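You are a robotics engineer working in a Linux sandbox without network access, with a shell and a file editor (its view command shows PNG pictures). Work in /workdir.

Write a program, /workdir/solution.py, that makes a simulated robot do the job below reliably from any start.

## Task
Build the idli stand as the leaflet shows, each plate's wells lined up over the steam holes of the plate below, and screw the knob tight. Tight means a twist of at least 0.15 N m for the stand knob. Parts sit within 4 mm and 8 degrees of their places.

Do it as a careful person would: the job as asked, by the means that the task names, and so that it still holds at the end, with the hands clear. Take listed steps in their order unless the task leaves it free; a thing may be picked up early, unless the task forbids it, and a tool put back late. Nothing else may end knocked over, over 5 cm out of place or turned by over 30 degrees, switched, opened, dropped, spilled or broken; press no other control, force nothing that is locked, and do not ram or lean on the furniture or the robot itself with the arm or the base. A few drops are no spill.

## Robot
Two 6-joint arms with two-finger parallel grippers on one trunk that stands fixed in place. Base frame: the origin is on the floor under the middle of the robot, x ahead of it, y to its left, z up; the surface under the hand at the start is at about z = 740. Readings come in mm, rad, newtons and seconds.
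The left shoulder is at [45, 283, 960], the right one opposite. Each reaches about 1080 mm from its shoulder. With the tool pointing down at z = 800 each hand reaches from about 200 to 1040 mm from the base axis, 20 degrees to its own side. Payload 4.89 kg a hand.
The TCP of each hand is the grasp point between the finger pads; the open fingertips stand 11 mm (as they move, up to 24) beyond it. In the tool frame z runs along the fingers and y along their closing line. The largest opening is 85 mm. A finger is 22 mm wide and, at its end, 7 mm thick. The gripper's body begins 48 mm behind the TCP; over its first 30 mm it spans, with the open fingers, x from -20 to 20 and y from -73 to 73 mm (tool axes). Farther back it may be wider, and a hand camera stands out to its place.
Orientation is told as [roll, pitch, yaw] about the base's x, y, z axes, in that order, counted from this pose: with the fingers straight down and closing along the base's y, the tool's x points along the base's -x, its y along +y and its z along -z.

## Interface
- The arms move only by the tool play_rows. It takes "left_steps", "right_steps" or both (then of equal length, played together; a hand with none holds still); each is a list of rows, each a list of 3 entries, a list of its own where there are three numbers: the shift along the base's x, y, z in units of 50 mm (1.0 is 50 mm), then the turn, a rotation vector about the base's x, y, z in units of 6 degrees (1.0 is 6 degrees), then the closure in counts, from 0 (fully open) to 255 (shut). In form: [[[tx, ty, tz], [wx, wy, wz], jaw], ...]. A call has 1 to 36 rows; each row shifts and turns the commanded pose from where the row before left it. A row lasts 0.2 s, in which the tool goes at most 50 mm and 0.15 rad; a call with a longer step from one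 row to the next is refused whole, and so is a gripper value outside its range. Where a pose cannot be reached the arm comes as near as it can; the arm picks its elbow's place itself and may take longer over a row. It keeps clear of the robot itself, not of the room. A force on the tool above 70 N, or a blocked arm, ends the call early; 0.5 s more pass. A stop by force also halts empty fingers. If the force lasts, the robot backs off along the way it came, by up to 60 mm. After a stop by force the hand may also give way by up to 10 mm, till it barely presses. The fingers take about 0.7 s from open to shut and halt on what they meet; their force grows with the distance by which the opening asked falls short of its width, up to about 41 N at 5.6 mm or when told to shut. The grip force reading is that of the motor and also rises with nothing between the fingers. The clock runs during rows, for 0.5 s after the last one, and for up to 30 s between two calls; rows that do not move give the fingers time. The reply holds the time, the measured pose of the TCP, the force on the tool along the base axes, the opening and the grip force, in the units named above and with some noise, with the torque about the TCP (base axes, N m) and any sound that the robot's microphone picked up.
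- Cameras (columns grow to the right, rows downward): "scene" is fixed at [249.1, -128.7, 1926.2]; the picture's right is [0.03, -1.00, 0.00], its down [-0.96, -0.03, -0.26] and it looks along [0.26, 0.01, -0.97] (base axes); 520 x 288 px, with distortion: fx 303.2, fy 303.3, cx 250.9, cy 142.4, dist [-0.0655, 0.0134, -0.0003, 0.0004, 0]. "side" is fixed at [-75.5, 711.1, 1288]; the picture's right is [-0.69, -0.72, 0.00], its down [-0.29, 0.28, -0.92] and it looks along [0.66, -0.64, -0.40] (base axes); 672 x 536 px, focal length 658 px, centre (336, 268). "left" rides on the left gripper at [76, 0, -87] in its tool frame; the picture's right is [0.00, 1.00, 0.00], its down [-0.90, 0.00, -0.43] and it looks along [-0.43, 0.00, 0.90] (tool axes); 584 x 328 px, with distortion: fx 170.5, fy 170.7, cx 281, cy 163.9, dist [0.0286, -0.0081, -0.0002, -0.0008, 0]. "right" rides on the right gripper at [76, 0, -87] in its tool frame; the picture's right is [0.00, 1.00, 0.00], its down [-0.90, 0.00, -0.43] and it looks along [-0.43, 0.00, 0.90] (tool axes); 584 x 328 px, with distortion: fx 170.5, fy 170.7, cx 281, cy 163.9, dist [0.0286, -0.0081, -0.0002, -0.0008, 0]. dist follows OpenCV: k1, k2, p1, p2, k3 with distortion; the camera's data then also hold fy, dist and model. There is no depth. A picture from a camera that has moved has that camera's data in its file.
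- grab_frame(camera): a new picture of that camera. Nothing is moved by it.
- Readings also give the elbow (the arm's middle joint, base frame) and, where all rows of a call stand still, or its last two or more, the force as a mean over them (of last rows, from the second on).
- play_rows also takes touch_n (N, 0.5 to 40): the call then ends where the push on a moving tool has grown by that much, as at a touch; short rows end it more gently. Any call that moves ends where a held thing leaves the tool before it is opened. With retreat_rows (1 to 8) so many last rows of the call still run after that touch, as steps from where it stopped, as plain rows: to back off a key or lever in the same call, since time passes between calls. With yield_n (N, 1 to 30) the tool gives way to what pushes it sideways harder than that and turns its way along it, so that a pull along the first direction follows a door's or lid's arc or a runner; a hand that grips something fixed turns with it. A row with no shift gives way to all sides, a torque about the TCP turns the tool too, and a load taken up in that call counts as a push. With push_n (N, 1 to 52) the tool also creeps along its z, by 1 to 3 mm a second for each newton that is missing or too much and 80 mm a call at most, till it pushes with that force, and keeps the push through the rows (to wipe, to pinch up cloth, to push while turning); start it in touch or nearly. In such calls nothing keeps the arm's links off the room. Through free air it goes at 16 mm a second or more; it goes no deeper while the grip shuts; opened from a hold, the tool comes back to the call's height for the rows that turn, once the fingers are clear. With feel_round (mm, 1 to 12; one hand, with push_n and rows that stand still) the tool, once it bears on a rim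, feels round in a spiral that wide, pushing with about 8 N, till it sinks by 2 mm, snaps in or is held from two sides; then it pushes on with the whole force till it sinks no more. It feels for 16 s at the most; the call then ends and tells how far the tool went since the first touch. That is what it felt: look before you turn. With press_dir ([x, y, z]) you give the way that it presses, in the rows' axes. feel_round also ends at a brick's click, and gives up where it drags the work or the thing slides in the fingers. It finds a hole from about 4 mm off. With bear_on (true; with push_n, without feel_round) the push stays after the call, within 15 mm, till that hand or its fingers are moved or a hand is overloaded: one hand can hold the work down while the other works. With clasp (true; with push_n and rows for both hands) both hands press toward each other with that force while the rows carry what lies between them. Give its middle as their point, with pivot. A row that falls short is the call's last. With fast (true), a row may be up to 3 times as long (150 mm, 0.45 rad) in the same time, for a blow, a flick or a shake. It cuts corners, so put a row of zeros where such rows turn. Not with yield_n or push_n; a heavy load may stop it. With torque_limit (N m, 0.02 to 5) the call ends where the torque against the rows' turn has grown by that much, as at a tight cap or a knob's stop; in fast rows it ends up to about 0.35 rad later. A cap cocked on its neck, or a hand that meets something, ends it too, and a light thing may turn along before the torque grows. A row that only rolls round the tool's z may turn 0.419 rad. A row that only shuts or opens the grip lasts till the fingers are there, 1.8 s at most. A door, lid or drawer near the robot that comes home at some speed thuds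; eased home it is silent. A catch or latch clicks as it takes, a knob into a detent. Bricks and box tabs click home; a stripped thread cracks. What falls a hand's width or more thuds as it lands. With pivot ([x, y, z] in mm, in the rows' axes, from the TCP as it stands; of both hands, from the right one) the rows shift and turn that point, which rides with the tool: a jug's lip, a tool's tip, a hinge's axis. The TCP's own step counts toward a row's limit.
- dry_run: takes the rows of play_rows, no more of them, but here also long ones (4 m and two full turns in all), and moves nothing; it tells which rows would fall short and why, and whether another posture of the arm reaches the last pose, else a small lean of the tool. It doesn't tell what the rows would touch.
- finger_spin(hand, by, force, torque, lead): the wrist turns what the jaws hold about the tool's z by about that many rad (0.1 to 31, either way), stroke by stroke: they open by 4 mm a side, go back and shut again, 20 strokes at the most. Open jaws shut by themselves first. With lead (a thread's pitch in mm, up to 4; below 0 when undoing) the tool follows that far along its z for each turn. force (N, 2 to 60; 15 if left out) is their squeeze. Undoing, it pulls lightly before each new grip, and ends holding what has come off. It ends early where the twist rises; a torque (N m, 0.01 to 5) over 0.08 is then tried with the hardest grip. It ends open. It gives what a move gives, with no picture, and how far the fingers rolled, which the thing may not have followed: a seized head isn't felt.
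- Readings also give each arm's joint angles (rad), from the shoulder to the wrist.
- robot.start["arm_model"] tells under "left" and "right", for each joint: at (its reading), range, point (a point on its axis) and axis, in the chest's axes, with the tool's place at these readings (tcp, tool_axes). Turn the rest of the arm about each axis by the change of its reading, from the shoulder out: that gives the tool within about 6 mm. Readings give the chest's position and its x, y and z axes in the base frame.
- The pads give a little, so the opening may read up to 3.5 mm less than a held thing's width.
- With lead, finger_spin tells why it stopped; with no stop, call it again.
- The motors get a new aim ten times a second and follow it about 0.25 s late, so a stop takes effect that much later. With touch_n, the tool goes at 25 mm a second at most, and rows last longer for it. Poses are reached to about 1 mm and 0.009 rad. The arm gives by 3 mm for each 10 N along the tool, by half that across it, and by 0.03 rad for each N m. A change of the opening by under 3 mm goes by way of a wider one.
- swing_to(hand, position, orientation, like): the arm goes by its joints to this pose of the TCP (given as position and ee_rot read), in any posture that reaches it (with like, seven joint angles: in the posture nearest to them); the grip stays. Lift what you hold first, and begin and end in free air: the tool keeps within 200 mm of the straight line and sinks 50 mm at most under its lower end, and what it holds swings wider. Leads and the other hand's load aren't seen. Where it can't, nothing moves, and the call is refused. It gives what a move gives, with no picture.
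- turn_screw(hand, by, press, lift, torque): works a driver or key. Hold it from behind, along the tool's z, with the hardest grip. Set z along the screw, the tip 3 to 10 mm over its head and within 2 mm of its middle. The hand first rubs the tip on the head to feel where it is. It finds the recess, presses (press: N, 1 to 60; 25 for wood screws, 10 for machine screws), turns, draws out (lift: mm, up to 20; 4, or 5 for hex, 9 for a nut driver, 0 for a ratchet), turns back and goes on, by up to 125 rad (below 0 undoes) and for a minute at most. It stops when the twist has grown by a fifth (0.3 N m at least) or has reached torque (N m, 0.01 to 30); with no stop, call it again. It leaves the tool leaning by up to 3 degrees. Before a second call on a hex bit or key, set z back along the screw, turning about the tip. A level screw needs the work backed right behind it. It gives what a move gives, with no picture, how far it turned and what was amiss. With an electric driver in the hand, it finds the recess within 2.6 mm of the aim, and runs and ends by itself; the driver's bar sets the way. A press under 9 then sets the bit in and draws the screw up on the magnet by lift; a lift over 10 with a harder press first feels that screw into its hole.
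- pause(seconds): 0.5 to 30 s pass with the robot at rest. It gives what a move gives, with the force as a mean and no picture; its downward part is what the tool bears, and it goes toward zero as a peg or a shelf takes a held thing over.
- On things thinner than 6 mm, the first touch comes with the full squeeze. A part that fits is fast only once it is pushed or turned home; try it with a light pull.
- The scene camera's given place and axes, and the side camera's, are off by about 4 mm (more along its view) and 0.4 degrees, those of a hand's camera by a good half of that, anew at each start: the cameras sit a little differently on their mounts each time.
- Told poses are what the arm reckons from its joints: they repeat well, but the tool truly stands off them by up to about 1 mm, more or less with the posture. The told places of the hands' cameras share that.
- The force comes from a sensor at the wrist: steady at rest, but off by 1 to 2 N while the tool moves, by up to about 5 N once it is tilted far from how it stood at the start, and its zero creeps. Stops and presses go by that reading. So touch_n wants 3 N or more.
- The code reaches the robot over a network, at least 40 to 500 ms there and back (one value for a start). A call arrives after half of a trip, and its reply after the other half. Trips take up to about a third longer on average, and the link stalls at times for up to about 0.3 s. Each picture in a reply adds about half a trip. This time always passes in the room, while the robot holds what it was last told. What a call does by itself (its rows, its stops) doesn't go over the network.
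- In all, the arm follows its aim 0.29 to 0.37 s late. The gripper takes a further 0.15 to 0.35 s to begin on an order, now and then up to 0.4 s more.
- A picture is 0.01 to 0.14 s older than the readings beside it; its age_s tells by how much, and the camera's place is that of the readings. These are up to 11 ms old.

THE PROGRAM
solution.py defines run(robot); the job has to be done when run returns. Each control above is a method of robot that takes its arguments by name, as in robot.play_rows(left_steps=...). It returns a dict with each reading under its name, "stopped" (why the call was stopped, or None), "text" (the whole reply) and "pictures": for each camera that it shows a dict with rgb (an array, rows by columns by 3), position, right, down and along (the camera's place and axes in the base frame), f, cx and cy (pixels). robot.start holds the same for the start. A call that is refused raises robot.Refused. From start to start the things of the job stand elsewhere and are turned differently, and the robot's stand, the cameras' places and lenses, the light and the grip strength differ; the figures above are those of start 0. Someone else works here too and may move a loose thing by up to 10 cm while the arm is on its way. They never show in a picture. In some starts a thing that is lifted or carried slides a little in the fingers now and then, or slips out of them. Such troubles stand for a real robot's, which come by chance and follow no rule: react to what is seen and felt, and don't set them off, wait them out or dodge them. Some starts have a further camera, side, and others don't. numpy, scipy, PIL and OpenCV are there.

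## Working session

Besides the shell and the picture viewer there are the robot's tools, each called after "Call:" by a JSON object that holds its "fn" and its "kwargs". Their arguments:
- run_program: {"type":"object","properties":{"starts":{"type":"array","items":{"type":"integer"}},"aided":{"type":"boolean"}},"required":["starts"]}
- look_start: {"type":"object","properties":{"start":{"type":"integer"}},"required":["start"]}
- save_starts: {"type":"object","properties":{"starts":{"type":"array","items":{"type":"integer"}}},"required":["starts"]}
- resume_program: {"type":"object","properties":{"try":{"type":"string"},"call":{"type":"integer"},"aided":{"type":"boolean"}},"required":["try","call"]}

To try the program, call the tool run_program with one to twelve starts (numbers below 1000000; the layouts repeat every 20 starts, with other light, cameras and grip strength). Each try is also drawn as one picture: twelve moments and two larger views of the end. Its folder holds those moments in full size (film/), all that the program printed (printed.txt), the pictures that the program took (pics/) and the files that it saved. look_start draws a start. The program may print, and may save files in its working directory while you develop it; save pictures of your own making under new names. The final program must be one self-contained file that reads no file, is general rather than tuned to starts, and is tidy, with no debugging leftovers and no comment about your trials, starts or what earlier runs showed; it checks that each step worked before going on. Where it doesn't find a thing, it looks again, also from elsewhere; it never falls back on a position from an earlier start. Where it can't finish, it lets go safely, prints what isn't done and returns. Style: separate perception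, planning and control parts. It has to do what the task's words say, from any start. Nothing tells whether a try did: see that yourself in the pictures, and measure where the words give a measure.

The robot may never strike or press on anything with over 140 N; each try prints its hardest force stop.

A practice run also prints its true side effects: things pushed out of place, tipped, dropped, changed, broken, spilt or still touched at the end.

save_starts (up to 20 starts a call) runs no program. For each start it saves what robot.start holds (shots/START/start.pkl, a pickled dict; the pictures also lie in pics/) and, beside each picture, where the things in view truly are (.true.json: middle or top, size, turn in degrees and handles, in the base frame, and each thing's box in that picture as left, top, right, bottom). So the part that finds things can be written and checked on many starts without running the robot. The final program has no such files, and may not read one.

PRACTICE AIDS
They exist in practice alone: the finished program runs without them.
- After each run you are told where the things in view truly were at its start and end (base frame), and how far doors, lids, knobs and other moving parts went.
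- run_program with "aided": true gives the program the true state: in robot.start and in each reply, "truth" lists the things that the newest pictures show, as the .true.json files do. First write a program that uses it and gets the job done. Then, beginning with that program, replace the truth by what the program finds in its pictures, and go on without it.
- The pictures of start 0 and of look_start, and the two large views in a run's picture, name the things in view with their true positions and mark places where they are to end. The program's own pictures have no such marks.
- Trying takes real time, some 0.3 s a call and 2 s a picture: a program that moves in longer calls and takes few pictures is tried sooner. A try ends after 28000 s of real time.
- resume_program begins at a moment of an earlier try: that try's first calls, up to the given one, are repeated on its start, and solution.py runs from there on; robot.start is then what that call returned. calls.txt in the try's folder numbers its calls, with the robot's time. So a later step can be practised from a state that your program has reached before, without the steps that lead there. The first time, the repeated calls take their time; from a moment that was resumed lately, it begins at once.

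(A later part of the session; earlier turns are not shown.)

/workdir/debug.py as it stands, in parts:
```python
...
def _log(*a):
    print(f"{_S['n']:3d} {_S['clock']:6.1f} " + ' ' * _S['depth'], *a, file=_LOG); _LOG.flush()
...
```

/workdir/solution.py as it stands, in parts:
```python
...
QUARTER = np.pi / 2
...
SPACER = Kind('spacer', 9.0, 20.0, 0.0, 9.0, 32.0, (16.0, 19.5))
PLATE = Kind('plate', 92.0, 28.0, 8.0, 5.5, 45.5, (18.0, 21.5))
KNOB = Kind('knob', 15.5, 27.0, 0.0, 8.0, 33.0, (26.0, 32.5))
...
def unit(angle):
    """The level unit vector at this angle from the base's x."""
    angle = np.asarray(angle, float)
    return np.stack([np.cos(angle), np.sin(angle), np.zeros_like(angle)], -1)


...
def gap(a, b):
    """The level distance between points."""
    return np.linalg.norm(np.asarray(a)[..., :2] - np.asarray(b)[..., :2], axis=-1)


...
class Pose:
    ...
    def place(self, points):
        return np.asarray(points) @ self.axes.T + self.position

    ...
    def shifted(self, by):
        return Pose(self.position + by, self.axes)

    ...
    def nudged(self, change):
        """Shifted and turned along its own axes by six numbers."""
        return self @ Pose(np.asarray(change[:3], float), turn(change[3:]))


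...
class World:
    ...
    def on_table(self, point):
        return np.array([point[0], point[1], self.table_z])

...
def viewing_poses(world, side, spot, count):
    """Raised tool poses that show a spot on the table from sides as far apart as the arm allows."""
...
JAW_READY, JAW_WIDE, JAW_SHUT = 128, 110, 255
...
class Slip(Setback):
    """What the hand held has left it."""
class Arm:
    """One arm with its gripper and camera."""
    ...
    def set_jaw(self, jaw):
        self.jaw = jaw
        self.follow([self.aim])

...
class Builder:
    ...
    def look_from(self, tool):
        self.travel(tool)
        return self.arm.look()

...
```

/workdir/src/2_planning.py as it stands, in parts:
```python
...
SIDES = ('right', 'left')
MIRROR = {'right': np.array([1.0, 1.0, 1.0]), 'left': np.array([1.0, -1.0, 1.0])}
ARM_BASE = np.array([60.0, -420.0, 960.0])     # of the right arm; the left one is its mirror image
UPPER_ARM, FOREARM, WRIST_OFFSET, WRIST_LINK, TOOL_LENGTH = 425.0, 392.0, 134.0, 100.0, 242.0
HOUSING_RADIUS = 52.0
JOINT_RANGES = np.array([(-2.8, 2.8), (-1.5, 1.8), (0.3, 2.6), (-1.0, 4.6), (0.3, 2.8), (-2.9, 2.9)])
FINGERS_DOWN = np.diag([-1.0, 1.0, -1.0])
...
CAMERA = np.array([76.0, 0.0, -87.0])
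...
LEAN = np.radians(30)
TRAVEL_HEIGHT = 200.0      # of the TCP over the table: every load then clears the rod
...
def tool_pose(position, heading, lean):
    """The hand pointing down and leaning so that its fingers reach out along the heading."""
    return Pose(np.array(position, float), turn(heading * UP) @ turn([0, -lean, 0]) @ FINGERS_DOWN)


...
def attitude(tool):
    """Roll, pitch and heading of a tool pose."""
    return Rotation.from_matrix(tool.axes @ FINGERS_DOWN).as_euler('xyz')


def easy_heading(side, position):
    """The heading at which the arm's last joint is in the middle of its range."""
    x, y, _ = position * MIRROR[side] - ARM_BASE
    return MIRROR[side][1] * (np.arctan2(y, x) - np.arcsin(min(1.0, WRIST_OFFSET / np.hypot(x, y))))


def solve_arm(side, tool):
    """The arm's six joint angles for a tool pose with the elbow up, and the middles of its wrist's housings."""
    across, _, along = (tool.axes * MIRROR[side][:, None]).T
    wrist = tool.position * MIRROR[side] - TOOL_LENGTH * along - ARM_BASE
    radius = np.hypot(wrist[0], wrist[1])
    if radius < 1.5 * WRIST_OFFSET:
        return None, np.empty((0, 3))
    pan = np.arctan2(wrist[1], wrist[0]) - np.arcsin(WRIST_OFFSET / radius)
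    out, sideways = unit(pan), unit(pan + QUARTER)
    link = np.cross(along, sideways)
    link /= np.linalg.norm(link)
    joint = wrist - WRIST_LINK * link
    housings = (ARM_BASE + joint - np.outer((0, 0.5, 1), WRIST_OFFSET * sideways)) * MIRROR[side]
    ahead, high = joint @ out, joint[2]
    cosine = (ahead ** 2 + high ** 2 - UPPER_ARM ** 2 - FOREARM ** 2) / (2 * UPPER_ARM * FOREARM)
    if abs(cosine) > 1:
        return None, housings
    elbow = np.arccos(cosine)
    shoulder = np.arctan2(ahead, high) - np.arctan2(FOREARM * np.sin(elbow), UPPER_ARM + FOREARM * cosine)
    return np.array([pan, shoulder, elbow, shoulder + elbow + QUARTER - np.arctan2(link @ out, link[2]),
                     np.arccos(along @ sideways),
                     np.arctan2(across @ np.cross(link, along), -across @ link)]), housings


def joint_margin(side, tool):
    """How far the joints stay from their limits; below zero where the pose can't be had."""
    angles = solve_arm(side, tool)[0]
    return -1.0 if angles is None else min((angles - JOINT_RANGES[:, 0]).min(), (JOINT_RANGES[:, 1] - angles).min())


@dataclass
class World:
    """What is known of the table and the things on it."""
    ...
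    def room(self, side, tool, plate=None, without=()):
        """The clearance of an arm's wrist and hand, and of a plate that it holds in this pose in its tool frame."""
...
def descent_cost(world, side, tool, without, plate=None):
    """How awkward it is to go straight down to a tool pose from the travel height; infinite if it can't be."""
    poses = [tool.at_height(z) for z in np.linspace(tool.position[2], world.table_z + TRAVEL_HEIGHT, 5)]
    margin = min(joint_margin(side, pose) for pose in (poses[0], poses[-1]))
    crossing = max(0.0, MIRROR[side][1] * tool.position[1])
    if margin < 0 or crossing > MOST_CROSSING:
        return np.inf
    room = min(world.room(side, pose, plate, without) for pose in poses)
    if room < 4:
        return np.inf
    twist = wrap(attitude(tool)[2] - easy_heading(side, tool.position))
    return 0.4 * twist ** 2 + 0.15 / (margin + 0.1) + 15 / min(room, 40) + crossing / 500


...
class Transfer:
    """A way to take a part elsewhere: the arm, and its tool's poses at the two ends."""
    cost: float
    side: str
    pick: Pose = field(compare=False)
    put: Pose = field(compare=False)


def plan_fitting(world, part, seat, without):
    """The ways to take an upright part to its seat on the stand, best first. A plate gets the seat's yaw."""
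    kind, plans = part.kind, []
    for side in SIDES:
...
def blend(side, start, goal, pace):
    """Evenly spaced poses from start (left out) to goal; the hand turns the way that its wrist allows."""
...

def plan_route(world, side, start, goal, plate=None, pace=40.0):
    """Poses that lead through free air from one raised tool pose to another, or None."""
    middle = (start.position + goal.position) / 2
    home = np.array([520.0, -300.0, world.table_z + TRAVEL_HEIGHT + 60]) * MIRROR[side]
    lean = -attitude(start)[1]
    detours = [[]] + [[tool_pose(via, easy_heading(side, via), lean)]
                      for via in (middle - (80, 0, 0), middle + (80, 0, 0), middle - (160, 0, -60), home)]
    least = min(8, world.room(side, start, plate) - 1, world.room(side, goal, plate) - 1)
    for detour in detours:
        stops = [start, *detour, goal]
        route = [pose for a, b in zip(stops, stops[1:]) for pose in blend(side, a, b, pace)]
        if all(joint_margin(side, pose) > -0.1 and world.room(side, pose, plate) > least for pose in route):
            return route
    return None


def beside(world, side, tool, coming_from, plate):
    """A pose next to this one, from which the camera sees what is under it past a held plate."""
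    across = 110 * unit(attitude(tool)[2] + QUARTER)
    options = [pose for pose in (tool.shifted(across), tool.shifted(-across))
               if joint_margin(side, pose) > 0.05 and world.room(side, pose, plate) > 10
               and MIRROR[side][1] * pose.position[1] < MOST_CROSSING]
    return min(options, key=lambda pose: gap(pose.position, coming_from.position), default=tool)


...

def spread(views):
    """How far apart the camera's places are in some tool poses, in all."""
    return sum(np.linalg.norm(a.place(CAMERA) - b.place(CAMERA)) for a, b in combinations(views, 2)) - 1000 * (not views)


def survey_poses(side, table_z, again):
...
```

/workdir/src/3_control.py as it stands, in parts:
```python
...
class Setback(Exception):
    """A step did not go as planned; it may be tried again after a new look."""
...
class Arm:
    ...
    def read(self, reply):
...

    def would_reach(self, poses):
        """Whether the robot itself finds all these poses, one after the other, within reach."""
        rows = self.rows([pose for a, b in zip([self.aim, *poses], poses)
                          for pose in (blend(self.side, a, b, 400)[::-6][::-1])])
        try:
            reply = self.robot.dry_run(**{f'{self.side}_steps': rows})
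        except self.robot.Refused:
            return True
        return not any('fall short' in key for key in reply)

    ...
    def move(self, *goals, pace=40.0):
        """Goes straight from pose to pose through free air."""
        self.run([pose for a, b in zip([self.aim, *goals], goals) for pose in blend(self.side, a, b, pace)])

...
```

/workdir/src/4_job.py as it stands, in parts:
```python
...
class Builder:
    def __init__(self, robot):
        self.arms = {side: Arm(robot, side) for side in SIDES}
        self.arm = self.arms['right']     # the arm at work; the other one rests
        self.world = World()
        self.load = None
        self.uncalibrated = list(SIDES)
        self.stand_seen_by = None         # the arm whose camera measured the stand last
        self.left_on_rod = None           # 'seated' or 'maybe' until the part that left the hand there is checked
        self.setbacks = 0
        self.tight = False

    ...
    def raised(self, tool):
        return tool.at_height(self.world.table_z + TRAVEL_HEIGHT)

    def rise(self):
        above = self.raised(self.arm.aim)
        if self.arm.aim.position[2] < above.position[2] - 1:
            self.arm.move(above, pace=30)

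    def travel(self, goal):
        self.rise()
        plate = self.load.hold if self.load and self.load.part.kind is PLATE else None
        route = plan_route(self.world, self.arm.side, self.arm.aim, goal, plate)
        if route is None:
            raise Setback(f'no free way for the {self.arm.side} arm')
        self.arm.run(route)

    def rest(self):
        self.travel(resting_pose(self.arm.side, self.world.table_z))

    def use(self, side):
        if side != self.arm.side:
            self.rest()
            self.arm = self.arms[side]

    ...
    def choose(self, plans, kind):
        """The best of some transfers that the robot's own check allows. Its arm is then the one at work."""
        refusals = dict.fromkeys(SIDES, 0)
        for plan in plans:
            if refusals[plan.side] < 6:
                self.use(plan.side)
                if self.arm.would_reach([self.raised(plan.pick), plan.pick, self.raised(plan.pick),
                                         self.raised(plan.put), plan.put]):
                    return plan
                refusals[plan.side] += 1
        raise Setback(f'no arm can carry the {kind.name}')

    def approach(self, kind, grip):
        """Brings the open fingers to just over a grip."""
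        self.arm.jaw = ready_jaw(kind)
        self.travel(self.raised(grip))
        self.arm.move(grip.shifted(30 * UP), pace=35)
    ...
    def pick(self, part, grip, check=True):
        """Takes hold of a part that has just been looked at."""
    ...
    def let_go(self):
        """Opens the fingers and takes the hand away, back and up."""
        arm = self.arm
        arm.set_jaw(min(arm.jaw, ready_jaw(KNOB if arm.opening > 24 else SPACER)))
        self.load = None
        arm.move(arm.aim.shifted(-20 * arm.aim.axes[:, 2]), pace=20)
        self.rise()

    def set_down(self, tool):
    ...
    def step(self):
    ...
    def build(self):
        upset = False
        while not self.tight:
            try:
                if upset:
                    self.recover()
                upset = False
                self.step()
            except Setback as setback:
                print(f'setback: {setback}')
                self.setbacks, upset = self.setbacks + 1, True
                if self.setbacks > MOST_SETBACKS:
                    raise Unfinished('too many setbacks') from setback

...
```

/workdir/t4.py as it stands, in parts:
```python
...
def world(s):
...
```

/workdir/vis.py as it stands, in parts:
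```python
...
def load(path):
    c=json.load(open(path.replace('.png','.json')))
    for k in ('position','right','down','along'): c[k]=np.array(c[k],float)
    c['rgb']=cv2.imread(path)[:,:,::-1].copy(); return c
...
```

```bash
cd /workdir && for s in 24 26 31 37; do echo == $s; grep -B14 "turn_plate" runs/016_start$s/log.txt | grep -v " pic \|let_go" | cut -c1-250 | awk '/thread [lr]/{f=1} f&&!/check_/; /turn_plate/{f=0}'; done
```

```text
== 24
185  299.5   thread l [708.7 -78.7 845.4]h-49l30
188  305.3    . l 11 {'touch_n': 3} [709.3, -77.8, 918.9] F [0.4, -0.2, -0.9] Mz -0.03 o 19.8 q6 -0.365 stopped in row 9 (left hand): the force on the tool changed by as much 
189  306.5    . l 5 {'touch_n': 5} [708.2, -77.6, 918.6] F [0.0, 0.1, -0.8] Mz -0.03 o 19.8 q6 -0.365 stopped in row 3 (left hand): the force on the tool changed by as much 
190  328.2    . l 3 {'push_n': 8, 'feel_round': 4, 'press_dir': [0, 0, -1]} [709.0, -77.4, 846.0] F [1.5, -1.9, 6.5] Mz 0.02 o 19.4 q6 -0.384  {'the left tool went since the first touch': '[-0.2, 0.6, -0.5]'}
191  330.4     . l 1  [709.0, -77.4, 846.0] F [0.1, -1.1, 0.8] Mz 0.04 o 42.9 q6 -0.384  
195  334.2    turn_plate l plate[712.6 -83.  799.9]y23.9 0.14
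== 26
147  293.5   thread r [ 723.  -168.6  845. ]h-17l30
150  300.8    . r 11 {'touch_n': 3} [723.1, -167.6, 917.5] F [-0.7, 1.8, -1.0] Mz -0.13 o 19.6 q6 0.503 stopped in row 8 (right hand): the force on the tool changed by as muc 
151  302.3    . r 5 {'touch_n': 5} [723.1, -168.0, 917.0] F [-0.5, 2.0, -1.8] Mz -0.13 o 19.6 q6 0.501 stopped in row 3 (right hand): the force on the tool changed by as muc 
152  324.4    . r 3 {'push_n': 8, 'feel_round': 4, 'press_dir': [0, 0, -1]} [724.2, -168.1, 842.6] F [-1.7, 3.0, 7.9] Mz -0.14 o 18.9 q6 0.496  {'the right tool went since the first touch': '[0.9, 0.0, -2.4]'}
153  326.9     . r 1  [724.1, -168.1, 842.6] F [-0.6, 2.2, 0.2] Mz -0.13 o 42.8 q6 0.496  
157  331.9    turn_plate r plate[ 729.3 -168.8  799.5]y54.6 -0.13
210  428.0   thread l [ 723.4 -166.3  885. ]h-44l30
213  435.3    . l 11 {'touch_n': 3} [725.0, -167.5, 917.4] F [-0.3, 0.9, -2.5] Mz -0.01 o 18.9 q6 -0.126 stopped in row 8 (left hand): the force on the tool changed by as much 
214  437.0    . l 5 {'touch_n': 5} [725.1, -167.6, 917.4] F [1.4, 0.5, -2.4] Mz -0.07 o 18.9 q6 -0.126 stopped in row 3 (left hand): the force on the tool changed by as much 
215  456.9    . l 3 {'push_n': 8, 'feel_round': 4, 'press_dir': [0, 0, -1]} [725.3, -167.6, 884.0] F [1.5, -1.9, 5.9] Mz -0.06 o 18.9 q6 -0.12  {'the left tool went since the first touch': '[0.1, 0.5, -2.0]'}
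216  459.6     . l 1  [725.3, -167.6, 884.0] F [0.8, -0.3, -0.9] Mz -0.01 o 42.8 q6 -0.119  
220  464.2    turn_plate l plate[ 727.9 -170.4  839.5]y-3.3 0.11
== 31
 89  139.0   thread r [492.2 -69.6 805.3]h31l30
 92  144.7    . r 11 {'touch_n': 3} [492.5, -70.7, 916.8] F [2.4, 0.3, -1.3] Mz 0.06 o 19.2 q6 -0.122 stopped in row 8 (right hand): the force on the tool changed by as muc 
 93  146.4    . r 5 {'touch_n': 5} [492.6, -70.8, 905.3] F [1.8, 1.3, -1.4] Mz 0.06 o 19.2 q6 -0.122  
 94  151.6    . r 22 {'touch_n': 4} [493.1, -70.1, 805.2] F [2.1, 0.1, 0.4] Mz 0.05 o 19.2 q6 -0.12 stopped in row 22 (right hand): the force on the tool changed by as mu 
 95  152.7    . r 2 {'touch_n': 6} [492.6, -70.8, 805.4] F [2.6, -0.1, 0.9] Mz 0.08 o 19.2 q6 -0.122 stopped in row 2 (right hand): the force on the tool changed by as muc 
 96  154.0     . r 1  [492.6, -70.8, 805.4] F [2.0, 0.1, 0.4] Mz 0.06 o 42.9 q6 -0.122  
100  158.3    turn_plate r plate[496.7 -67.2 759.8]y11.7 -0.11
== 37
184  313.0   thread r [ 509.5 -150.7  845.6]h19l30
187  318.8    . r 11 {'touch_n': 3} [508.7, -149.5, 917.9] F [1.3, -0.4, -2.1] Mz 0.03 o 19.6 q6 -0.066 stopped in row 9 (right hand): the force on the tool changed by as muc 
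188  320.5    . r 5 {'touch_n': 5} [508.8, -149.4, 905.5] F [1.1, -1.0, -2.3] Mz 0.07 o 19.6 q6 -0.066  
189  321.7    . r 14 {'touch_n': 4} [508.5, -149.3, 902.3] F [1.6, -0.8, -1.9] Mz 0.07 o 18.8 q6 -0.066 stopped in row 3 (right hand): the force on the tool changed by as muc 
190  325.0    . r 13 {'touch_n': 6} [508.7, -149.2, 845.9] F [1.4, -0.1, -0.2] Mz 0.06 o 18.8 q6 -0.066 stopped in row 13 (right hand): the force on the tool changed by as mu 
191  326.2    . r 2 {'touch_n': 8} [508.6, -149.2, 845.8] F [1.6, -0.1, 0.8] Mz 0.06 o 18.8 q6 -0.066 stopped in row 2 (right hand): the force on the tool changed by as muc 
192  327.6     . r 1  [508.6, -149.2, 845.8] F [1.9, -0.4, -0.1] Mz 0.05 o 42.8 q6 -0.066  
196  331.6    turn_plate r plate[ 514.9 -148.4  800.1]y20.0 0.12
```

```bash
cd /workdir && awk '/thread [lr]/{f=1} f; /check_plate/{exit}' runs/016_start31/log.txt | cut -c1-330 | head -30; echo; grep -B12 -A16 "no longer under" runs/016_start21/log.txt | cut -c1-200
```

```text
 57   94.5   thread r [485.  -69.4 779.8]h10l30
 60  100.1    . r 11 {'touch_n': 3} [487.7, -68.8, 899.6] F [1.5, 0.5, 0.2] Mz -0.01 o 17.9 q6 0.293  
 61  103.8    . r 26 {'touch_n': 4} [487.6, -69.5, 833.9] F [1.7, 1.3, 0.0] Mz -0.05 o 6.1 q6 0.293 stopped in row 16 (right hand): the force on the tool changed by as mu 
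 62  104.8    . r 13 {'touch_n': 6} [487.6, -69.5, 833.9] F [2.6, 0.6, 0.8] Mz 0.01 o 6.1 q6 0.293 stopped in row 2 (right hand): the force on the tool changed by as muc 
 62  104.8    !! the spacer stuck on the rod
 62  104.8  recover r
 62  104.8   let_go r
 63  106.2    . r 1  [487.6, -69.6, 833.8] F [1.5, 0.3, -0.1] Mz 0.01 o 42.9 q6 0.293  
 65  109.0  check_seat r
 65  109.0   look_at_stand r None
 67  111.2    pic 19
 67  111.2    find_stand r ..
 67  111.2      = foot[496.9 -66.7 739.8]y5.2  TRUE [498.0, -68.0, 811.0] y-85.0 t0
 67  111.2   feel_seat r spacer
 70  117.2    . r 6 {'touch_n': 4} [488.0, -68.4, 780.0] F [1.5, 1.0, 0.2] Mz -0.04 o 42.9 q6 0.297  
 71  119.4    . r 1  [488.0, -68.4, 779.9] F [1.9, 0.7, 0.5] Mz -0.02 o 17.9 q6 0.297  
 71  119.4    let_go r
 72  120.8     . r 1  [488.1, -68.4, 780.0] F [2.0, 0.7, 0.8] Mz -0.01 o 42.9 q6 0.297  
 74  123.8     = True  foot[496.9 -66.7 739.8]y5.2  TRUE [427.0, 157.0, 754.0] y95.0 t0
 74  123.8  fit_next r
 75  123.8   locate r plate[428.  155.9 739.8]y4.7 [423.3 153.  785.3]h31l30
 77  126.5    pic 20
 77  126.5     = plate[426.4 157.2 739.8]y5.1  TRUE [427.0, 157.0, 754.0] y95.0 t0 
 78  126.5   locate r plate[426.4 157.2 739.8]y5.1 [421.7 154.4 785.3]h31l30
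 80  128.2    pic 21
 80  128.2     = plate[426.6 156.9 739.8]y5.1  TRUE [427.0, 157.0, 754.0] y95.0 t0 
 80  128.2   pick r plate[426.6 156.9 739.8]y5.1 [421.9 154.1 785.3]h31l30
 83  131.3    pic 22
 84  133.4    . r 6 {'touch_n': 4} [421.0, 155.0, 785.2] F [2.2, 0.5, 0.7] Mz 0.05 o 42.9 q6 0.279  
 85  134.9    . r 1  [421.0, 154.9, 785.2] F [2.4, -0.1, 0.9] Mz 0.03 o 19.5 q6 0.279  

 88  167.7    let_go l
 89  169.4     . l 1  [603.9, 303.3, 805.3] F [-2.0, 0.5, -1.3] Mz 0.03 o 42.8 q6 0.113  
 91  172.7  check_seat l
 91  172.7   check_plate l
 93  174.1    pic 25
 93  174.1     = True -0.48877821292600293 foot[610.2 302.5 739.8]y27.1  TRUE [611.0, 304.0, 774.0] y-63.0 t0
 93  174.1  fit_next l
 95  177.6   locate r spacer[ 779.6 -378.2  739.8]y0.0 [ 770.7 -377.   771.8]h-7l30
 97  181.1    pic 26
 97  181.1     = spacer[ 781.3 -377.2  739.8]y-0.0  TRUE [780.0, -378.0, 750.0] y-97.0 t0 
 97  181.1   pick r spacer[ 781.3 -377.2  739.8]y-0.0 [ 772.4 -376.   771.8]h-7l30
100  184.9    pic 27
100  184.9    !! the spacer is no longer under the hand
100  184.9  recover r
100  184.9   let_go r
101  186.8    . r 1  [772.0, -375.6, 801.7] F [-1.0, 0.6, 0.0] Mz -0.02 o 48.7 q6 -0.002  
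103  190.3  fit_next r
103  190.3   inspect r spacer[ 781.3 -377.2  739.8]y-0.0
105  194.4    pic 28
107  199.8    pic 29
109  205.1    pic 30
109  205.1    !! a spacer is not where it was
109  205.1  recover r
109  205.1   let_go r
110  206.9    . r 1  [790.7, -398.5, 939.8] F [-0.6, 0.6, 1.1] Mz -0.05 o 48.7 q6 -2.33  
111  208.2  survey r
113  213.3   pic 31
115  215.6   pic 32
117  217.7   pic 33
```

```bash
cd /workdir && cat > slips.py <<'EOF'
import re,glob,sys,numpy as np
for f in sorted(glob.glob(f'runs/{sys.argv[1]}*/log.txt')):
    L=open(f).read().split('\n'); pick=None
    for i,l in enumerate(L):
        m=re.search(r'pick [lr] (\w+)\[([^\]]*)\]',l)
        if m: pick=(m.group(1),np.array(m.group(2).split(),float))
        m=re.search(r'^ *\d+ +([\d.]+) += hold',l)
        if m and 'thread' not in L[i+1]: t0=float(m.group(1))
        m=re.search(r'foot\[([^\]]*)\]',l)
        if m: foot=np.array(m.group(1).split(),float)
        if 'left the tool' in l:
            p=np.array(re.search(r'\[([^\]]*)\] F',l).group(1).split(),float); t=float(l.split()[1])
            nxt=next((x for x in L[i:] if re.search(r'= '+pick[0],x)),'')
            m=re.search(r'TRUE \[([^\]]*)\].* t(\d+)',nxt); 
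            land=np.array(m.group(1).split(','),float) if m else np.zeros(3)
            print(f[5:-8],pick[0],f'dt {t-t0:.1f} z {p[2]-740:.0f} from pick {np.linalg.norm(p[:2]-pick[1][:2]):.0f} to stand {np.linalg.norm(p[:2]-foot[:2]):.0f} | landed {np.linalg.norm(land[:2]-p[:2]):.0f} away, to stand {np.linalg.norm(land[:2]-foot[:2]):.0f} z{land[2]:.0f} t{m and m.group(2)}')
EOF
python3 slips.py 016; python3 slips.py 013
```

```text
Traceback (most recent call last):
  File "/workdir/slips.py", line 12, in <module>
    p=np.array(re.search(r'\[([^\]]*)\] F',l).group(1).split(),float); t=float(l.split()[1])
ValueError: could not convert string to float: '729.8,'
Traceback (most recent call last):
  File "/workdir/slips.py", line 12, in <module>
    p=np.array(re.search(r'\[([^\]]*)\] F',l).group(1).split(),float); t=float(l.split()[1])
ValueError: could not convert string to float: '833.9,'
```

```bash
cd /workdir && sed -i "s/F',l).group(1).split(),float); t=/F',l).group(1).replace(',',' ').split(),float); t=/" slips.py && python3 slips.py 016; python3 slips.py 013
```

```text
016_start24 spacer dt 4.7 z 200 from pick 314 to stand 70 | landed 215 away, to stand 265 z749 t90
016_start25 spacer dt 2.0 z 182 from pick 8 to stand 580 | landed 76 away, to stand 504 z749 t90
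016_start26 knob dt 3.7 z 199 from pick 8 to stand 181 | landed 140 away, to stand 292 z754 t90
016_start27 spacer dt 4.4 z 199 from pick 191 to stand 8 | landed 127 away, to stand 133 z749 t90
016_start27 spacer dt 9.1 z 200 from pick 59 to stand 194 | landed 419 away, to stand 313 z750 t0
016_start27 plate dt 2.8 z 200 from pick 6 to stand 242 | landed 5 away, to stand 244 z754 t0
016_start27 spacer dt 2.9 z 200 from pick 10 to stand 450 | landed 53 away, to stand 503 z750 t180
016_start31 spacer dt 4.6 z 200 from pick 158 to stand 275 | landed 99 away, to stand 374 z749 t90
016_start31 spacer dt 1.2 z 70 from pick 11 to stand 348 | landed 35 away, to stand 381 z749 t90
016_start34 plate dt 2.5 z 189 from pick 6 to stand 560 | landed 6 away, to stand 565 z754 t0
016_start34 plate dt 2.7 z 199 from pick 5 to stand 563 | landed 5 away, to stand 564 z754 t0
016_start34 plate dt 2.6 z 197 from pick 5 to stand 561 | landed 3 away, to stand 563 z754 t0
016_start35 spacer dt 4.5 z 201 from pick 196 to stand 255 | landed 153 away, to stand 408 z750 t0
016_start37 spacer dt 2.3 z 199 from pick 8 to stand 232 | landed 36 away, to stand 264 z749 t90
016_start37 plate dt 2.1 z 179 from pick 5 to stand 320 | landed 5 away, to stand 323 z754 t0
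013_start24 spacer dt 2.1 z 182 from pick 10 to stand 378 | landed 32 away, to stand 364 z749 t90Traceback (most recent call last):
  File "/workdir/slips.py", line 12, in <module>
    p=np.array(re.search(r'\[([^\]]*)\] F',l).group(1).replace(',',' ').split(),float); t=float(l.split()[1])
               ^^^^^^^^^^^^^^^^^^^^^^^^^^^^^^^^^^^^
AttributeError: 'NoneType' object has no attribute 'group'
```

```bash
cd /workdir && cp -r src src_016 && cp solution.py sol_016.py && python3 - <<'EOF'
import re
def sub(f,a,b):
    s=open(f).read(); assert s.count(a)==1,(f,a,s.count(a)); open(f,'w').write(s.replace(a,b))
P='src/2_planning.py'; C='src/3_control.py'; J='src/4_job.py'
s=open(P).read()
i=s.index('def solve_arm'); j=s.index('@dataclass\nclass World')
s=s[:i]+'''def solve_arm(side, tool):
    """With the elbow up: how far the joints stay from their limits, and the middles of the wrist's housings."""
    across, _, along = (tool.axes * MIRROR[side][:, None]).T
    wrist = tool.position * MIRROR[side] - TOOL_LENGTH * along - ARM_BASE
    radius = np.hypot(wrist[0], wrist[1])
    pan = np.arctan2(wrist[1], wrist[0]) - np.arcsin(min(1.0, WRIST_OFFSET / radius))
    out, sideways = unit(pan), unit(pan + QUARTER)
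    link = np.cross(along, sideways)
    link /= np.linalg.norm(link)
    joint = wrist - WRIST_LINK * link
    ahead, high = joint @ out, joint[2]
    cosine = (ahead ** 2 + high ** 2 - UPPER_ARM ** 2 - FOREARM ** 2) / (2 * UPPER_ARM * FOREARM)
    elbow = np.arccos(np.clip(cosine, -1, 1))
    shoulder = np.arctan2(ahead, high) - np.arctan2(FOREARM * np.sin(elbow), UPPER_ARM + FOREARM * cosine)
    angles = np.array([pan, shoulder, elbow - max(0.0, cosine - 1),
                       shoulder + elbow + QUARTER - np.arctan2(link @ out, link[2]), np.arccos(along @ sideways),
                       np.arctan2(across @ np.cross(link, along), -across @ link)])
    margin = min(*(angles - JOINT_RANGES[:, 0]), *(JOINT_RANGES[:, 1] - angles), (radius - NEAREST_WRIST) / 50)
    return margin, (ARM_BASE + joint - np.outer((0, 0.5, 1), WRIST_OFFSET * sideways)) * MIRROR[side]


def joint_margin(side, tool):
    """Below zero where the arm can't have this tool pose."""
    return solve_arm(side, tool)[0]


def backed_off(tool):
    return tool.nudged([0, 0, -20, 0, 0, 0])


'''+s[j:]
s=s.replace("HOUSING_RADIUS = 52.0\n","HOUSING_RADIUS, NEAREST_WRIST = 52.0, 200.0\n")
s=s.replace("""    margin = min(joint_margin(side, pose) for pose in (poses[0], poses[-1]))
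""","""    margin = min(joint_margin(side, pose) for pose in (poses[0], poses[-1], backed_off(poses[-1])))
""")
i=s.index('def plan_route'); j=s.index('def beside')
s=s[:i]+'''def plan_routes(world, side, start, goal, plate=None):
    """Lists of poses that lead through free air from one raised tool pose to another, the simplest first."""
    middle = (start.position + goal.position) / 2
    home = np.array([520.0, -300.0, world.table_z + TRAVEL_HEIGHT + 60]) * MIRROR[side]
    detours = [[]] + [[tool_pose(via, easy_heading(side, via), np.clip(-attitude(start)[1], 0, LEAN))]
                      for via in (middle - (80, 0, 0), middle + (80, 0, 0), middle - (160, 0, -60), home)]
    first, last = ([tool_pose(pose.position, attitude(pose)[2], 0)] for pose in (start, goal))
    least_room = min(8, world.room(side, start, plate) - 1, world.room(side, goal, plate) - 1)
    least_margin = min(-0.1, joint_margin(side, start) - 0.05)
    for before, after in (([], []), (first, []), ([], last), (first, last)):
        for detour in detours:
            stops = [start, *before, *detour, *after, goal]
            route = [pose for a, b in zip(stops, stops[1:]) for pose in blend(side, a, b, 40)]
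            if all(joint_margin(side, pose) > least_margin and world.room(side, pose, plate) > least_room
                   for pose in route):
                yield route


'''+s[j:]
s=s.replace('''def spread(views):
    """How far apart the camera's places are in some tool poses, in all."""
    return sum(np.linalg.norm(a.place(CAMERA) - b.place(CAMERA)) for a, b in combinations(views, 2)) - 1000 * (not views)
''','''def spread(views):
    """How far apart the camera's places are in some tool poses, in all."""
    eyes = [tool.place(CAMERA) for tool in views]
    return sum(np.linalg.norm(a - b) for a, b in combinations(eyes, 2)) if eyes else -np.inf
''')
s=s.replace('''    put: Pose = field(compare=False)
''','''    put: Pose = field(compare=False)

    def resembles(self, other):
        return (self.side == other.side and gap(self.pick.position, other.pick.position) < 10
                and np.abs(self.pick.axes - other.pick.axes).max() < 0.15)
''')
open(P,'w').write(s)

sub(C,'''    def would_reach(self, poses):
        """Whether the robot itself finds all these poses, one after the other, within reach."""
        rows = self.rows([pose for a, b in zip([self.aim, *poses], poses)
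                          for pose in (blend(self.side, a, b, 400)[::-6][::-1])])
''','''    def would_reach(self, *paths):
        """Whether the robot itself finds these paths, one after the other, within reach."""
        stride = 2 + sum(map(len, paths)) // 30
        rows = self.rows([pose for path in paths for pose in path[::-stride][::-1]])
''')
sub(J,'''        route = plan_route(self.world, self.arm.side, self.arm.aim, goal, plate)
        if route is None:
''','''        route = next(filter(self.arm.would_reach, plan_routes(self.world, self.arm.side, self.arm.aim, goal, plate)), None)
        if route is None:
''')
sub(J,'''        refusals = dict.fromkeys(SIDES, 0)
        for plan in plans:
            if refusals[plan.side] < 6:
                self.use(plan.side)
                if self.arm.would_reach([self.raised(plan.pick), plan.pick, self.raised(plan.pick),
                                         self.raised(plan.put), plan.put]):
                    return plan
                refusals[plan.side] += 1
        raise Setback(f'no arm can carry the {kind.name}')
''','''        refusals = dict.fromkeys(SIDES, 0)
        for plan in sorted(plans, key=lambda plan: plan.cost + 1.5 * sum(map(plan.resembles, self.failed_plans))):
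            if refusals[plan.side] < 8:
                self.use(plan.side)
                start, end = self.raised(plan.pick), self.raised(plan.put)
                there, across = (next(plan_routes(self.world, plan.side, *ends), None)
                                 for ends in ((self.raised(self.arm.aim), start), (start, end)))
                if there and across and self.arm.would_reach(there, [plan.pick], [start], across, [plan.put]):
                    self.plan = plan
                    return plan
                refusals[plan.side] += 1
        self.rest()
        raise Setback(f'no arm can carry the {kind.name}')
''')
sub(J,'''        self.setbacks = 0
''','''        self.plan = None                  # the transfer under way
        self.failed_plans = []
        self.setbacks = 0
''')
sub(J,'''        arm.move(arm.aim.shifted(-20 * arm.aim.axes[:, 2]), pace=20)
        self.rise()
''','''        if arm.height < self.world.table_z + TRAVEL_HEIGHT - 10:
            arm.move(backed_off(arm.aim), pace=20)
        self.rise()
''')
sub(J,'''                upset = False
                self.step()
            except Setback as setback:
                print(f'setback: {setback}')
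''','''                upset, self.plan = False, None
                self.step()
            except Setback as setback:
                print(f'setback: {setback}')
                if self.plan:
                    self.failed_plans.append(self.plan)
''')
EOF
sed -i 's/r=plan_route(\(.*\))$/r=next(plan_routes(\1),None)/' t4.py && grep -n "solve_arm" src/*.py && python3 t4.py | cut -c1-200
```

```text
src/2_planning.py:55:def solve_arm(side, tool):
src/2_planning.py:78:    return solve_arm(side, tool)[0]
src/2_planning.py:135:        housings = solve_arm(side, tool)[1]
0  r2.8(-60,-45)6 r1.9(0,-55)7 r2.0(-15,-45)10 l1.5(0,-0)10 r2.4(-45,-45)11 l1.6(-15,26)17 l1.6(0,0)11 right 3.1 4.0
1  r2.1(0,0)16 l1.3(15,2)9 r1.7(0,0)18 l1.3(0,4)10 r1.8(0,0)19 l1.7(0,-11)13 r1.8(-15,0)13 left 2.4 3.1
2  r1.4(-30,0)6 l1.2(-15,10)6 r1.8(45,0)10 r1.2(-15,8)7 r1.3(30,0)12 l1.1(-15,15)13 r1.1(0,0)10 right 2.9 3.7
3  l1.7(-15,0)5 r1.4(0,-1)8 r1.4(0,-15)13 l1.3(15,-11)9 r1.3(0,-15)15 l1.4(30,-14)12 r1.4(0,0)13 right 3.6 4.6
4  r1.6(0,0)9 r1.2(15,-4)7 r1.7(-45,0)10 l1.3(15,-21)7 r1.2(0,0)10 l1.2(0,5)13 r1.1(0,0)11 right 3.2 3.9
5 MOVE FOOT [-30. -15.   0.] left  l1.8(0,0)12 l1.1(-15,7)7 l1.6(0,0)15 l1.2(15,-9)9 r2.2(-30,0)15 r1.9(0,3)17 l1.1(0,0)5 left 2.5 3.3
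6 STAGE knob [ 844. -202.]->[794.  -2.]  r1.4(-30,0)10 r1.3(15,-15)6 r1.8(-45,0)11 r1.3(15,-30)9 r1.1(0,0)12 l1.6(0,-11)9 l1.5(-15,0)5 right 3.5 4.3
7  l1.8(0,0)5 l1.5(15,-18)7 r1.8(15,0)8 r1.5(15,-27)7 r1.9(-45,0)12 l1.3(0,-13)14 r1.2(0,0)7 right 3.6 4.4
8  r2.0(-60,0)12 l1.2(-15,2)6 r1.5(30,0)10 r1.3(-30,13)9 l1.7(0,0)10 l1.2(15,-2)13 r1.7(30,0)5 right 3.6 4.6
9  l2.4(-60,0)10 l1.7(0,29)8 l2.0(15,0)8 r1.4(-15,-12)9 r2.1(-60,-15)12 l1.3(0,-11)11 r1.4(15,-15)15 right 4.1 5.1
10  l1.4(0,0)5 l1.5(15,17)6 r1.7(-30,0)11 r1.4(0,3)6 r1.3(0,0)12 l1.2(0,-3)13 l2.3(-90,0)11 left 4.0 5.0
11  r1.7(45,-15)10 r1.7(-15,6)6 r2.7(-60,-15)12 l2.1(0,26)7 r4.0(-120,-15)22 l1.3(-15,19)7 r1.7(15,-15)13 right 3.8 4.9
12  r1.4(-15,0)5 r1.5(0,-5)7 l1.6(-15,0)7 l1.2(0,14)7 r1.4(15,0)14 l1.4(0,19)12 l1.8(0,0)10 left 4.1 5.1
13  r1.4(-15,0)6 l1.3(-15,16)7 r1.7(-15,0)8 r1.5(-30,-7)7 r1.4(-15,0)13 l1.3(15,-22)14 r1.2(0,0)12 right 3.9 5.0
14  r2.2(60,0)11 r1.3(-15,4)7 r1.3(0,0)12 l1.2(15,-5)8 r1.2(0,0)13 l1.1(0,-7)15 r1.3(0,0)10 right 3.6 4.5
15  r1.7(-30,0)6 r1.4(0,-15)8 r1.2(0,0)6 l1.3(0,13)11 r1.3(-30,0)12 r2.2(-60,-39)12 r1.2(0,0)7 right 3.3 4.1
16  r1.3(-15,0)5 r1.5(0,9)9 r1.6(-45,0)9 r1.7(-45,-2)9 r1.1(0,0)10 l1.2(0,12)10 r1.3(45,0)5 right 3.0 3.9
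17  r1.5(0,-15)6 r2.2(-60,1)12 r1.6(0,-15)9 r1.7(-15,3)8 r1.8(-30,-15)12 l1.4(0,-8)8 r1.9(30,-15)6 right 3.7 4.7
18  r1.3(0,0)9 l1.4(15,-17)7 r1.3(15,0)12 r1.8(-45,9)11 r1.3(0,0)14 l1.4(-15,30)11 r1.3(0,0)9 left 4.0 5.1
19  l1.5(0,0)8 r1.5(0,-12)5 r1.3(0,0)11 l1.1(0,-1)7 r1.2(0,0)11 l1.2(30,-14)12 r1.6(60,0)6 left 4.0 5.1
```

```bash
cd /workdir && cat > drop.py <<'EOF'


# ---------------- practice-only drop test ----------------
_D = {'rng': None, 'levels': set(), 'seen': [], 'dropped': None}
DROP_P = {SPACER: 0.7, PLATE: 0.7, KNOB: 1.0}; DROP_FROM = 0.25
_travel = Builder.travel
def _travel2(self, goal):
    if _D['rng'] is None: _D['rng'] = np.random.default_rng(int(abs(self.arm.robot.start['left_position'][0] * 10 + self.arm.robot.start['right_position'][1] * 1000)))
    level = len(self.world.stack)
    if self.load and _S['stack'] == ['fit_next'] and level not in _D['levels']:
        _D['levels'].add(level)
        if _D['rng'].random() < DROP_P[self.load.part.kind]:
            arm = self.arm; self.rise()
            plate = self.load.hold if self.load.part.kind is PLATE else None
            route = next(plan_routes(self.world, arm.side, arm.aim, goal, plate))
            if plate is not None: route = route + blend(arm.side, goal, self.raised(self.plan.put), 25)
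            route = route + route[-1:] * 4
            k = max(0, int(_D['rng'].uniform(DROP_FROM, 1.0) * (len(route) - 3)) - 1)
            rows = arm.rows(route)[:k + 4][:36]
            for r in rows[k:]: r[2] = 90
            arm.read(arm.robot.play_rows(**{f'{arm.side}_steps': rows})); arm.aim = arm.tool
            arm.set_jaw(JAW_SHUT); _D['dropped'] = self.load.part.kind
            _log('FORCED DROP', self.load.part.kind.name, 'level', level, route[k].position, 'to stand', int(gap(route[k].position, self.world.stand.position)))
            raise Slip('forced')
    return _travel(self, goal)
Builder.travel = _travel2
_look3 = Arm.look
def _look4(self):
    p = _look3(self); _D['seen'] += _S['truth'] or []; return p
Arm.look = _look4
_survey = Builder.survey
def _survey2(self):
    _D['seen'] = []
    try: _survey(self)
    finally:
        if _D['dropped']:
            T = list({tuple(t['centre']): t for t in _D['seen']}.values()); w = self.world; foot = [t for t in T if 'foot' in t['name']]
            odd = [t for t in foot if t['tilt'] > 1]
            for t in T:
                c = np.array(t['centre'], float)
                if 'foot' in t['name'] or 'leaflet' in t['name'] or foot and gap(c, foot[0]['centre']) < 4: continue
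                near = min([gap(c, o['centre']) for o in T if o is not t and ('plate' in o['name'] or 'foot' in o['name']) and gap(c, o['centre']) > 2] + [999])
                if 'plate' in t['name'] and (t['tilt'] > 1 or c[2] != 754 or near < 190) or 'plate' not in t['name'] and (c[2] > 756 or near < 125): odd.append(t); t['near'] = int(near)
            _log('OUTCOME', _D['dropped'].name, [(t['name'][-6:], t['centre'], t['tilt'], t.get('near')) for t in odd] or 'plain', 'stand', foot and foot[0]['centre'], len(T))
            _D['dropped'] = None
            for t in odd[:2]:
                spot = w.on_table(t['centre']); views = {side: viewing_poses(w, side, spot, 4) for side in SIDES}
                with suppress(Setback):
                    self.use(max(SIDES, key=lambda side: spread(views[side]))); _S['stack'].append('odd')
                    try:
                        for tool in views[self.arm.side]: self.look_from(tool)
                    finally: _S['stack'].pop()
Builder.survey = _survey2
def _tighten(self): self.tight = True
Builder.tighten = _tighten
MOST_SETBACKS = 18
EOF
cat > build.sh <<'EOF'
cd /workdir; cat src/*.py > solution.py; if [ "$1" != final ]; then cat debug.py >> solution.py; fi; if [ "$1" = drop ]; then cat drop.py >> solution.py; fi; python3 -m py_compile solution.py && wc -l solution.py
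EOF
sh build.sh drop; python3 undef.py
```

```text
1892 solution.py
unused []
unused defs []
attr? self FINER 528
attr? self FINER 528
attr? self FINER 530
long [1178, 1293, 1488, 1787, 1789, 1806, 1807, 1808, 1812, 1813, 1817, 1822, 1823, 1824, 1825, 1844, 1859, 1873, 1878, 1879, 1880]
```

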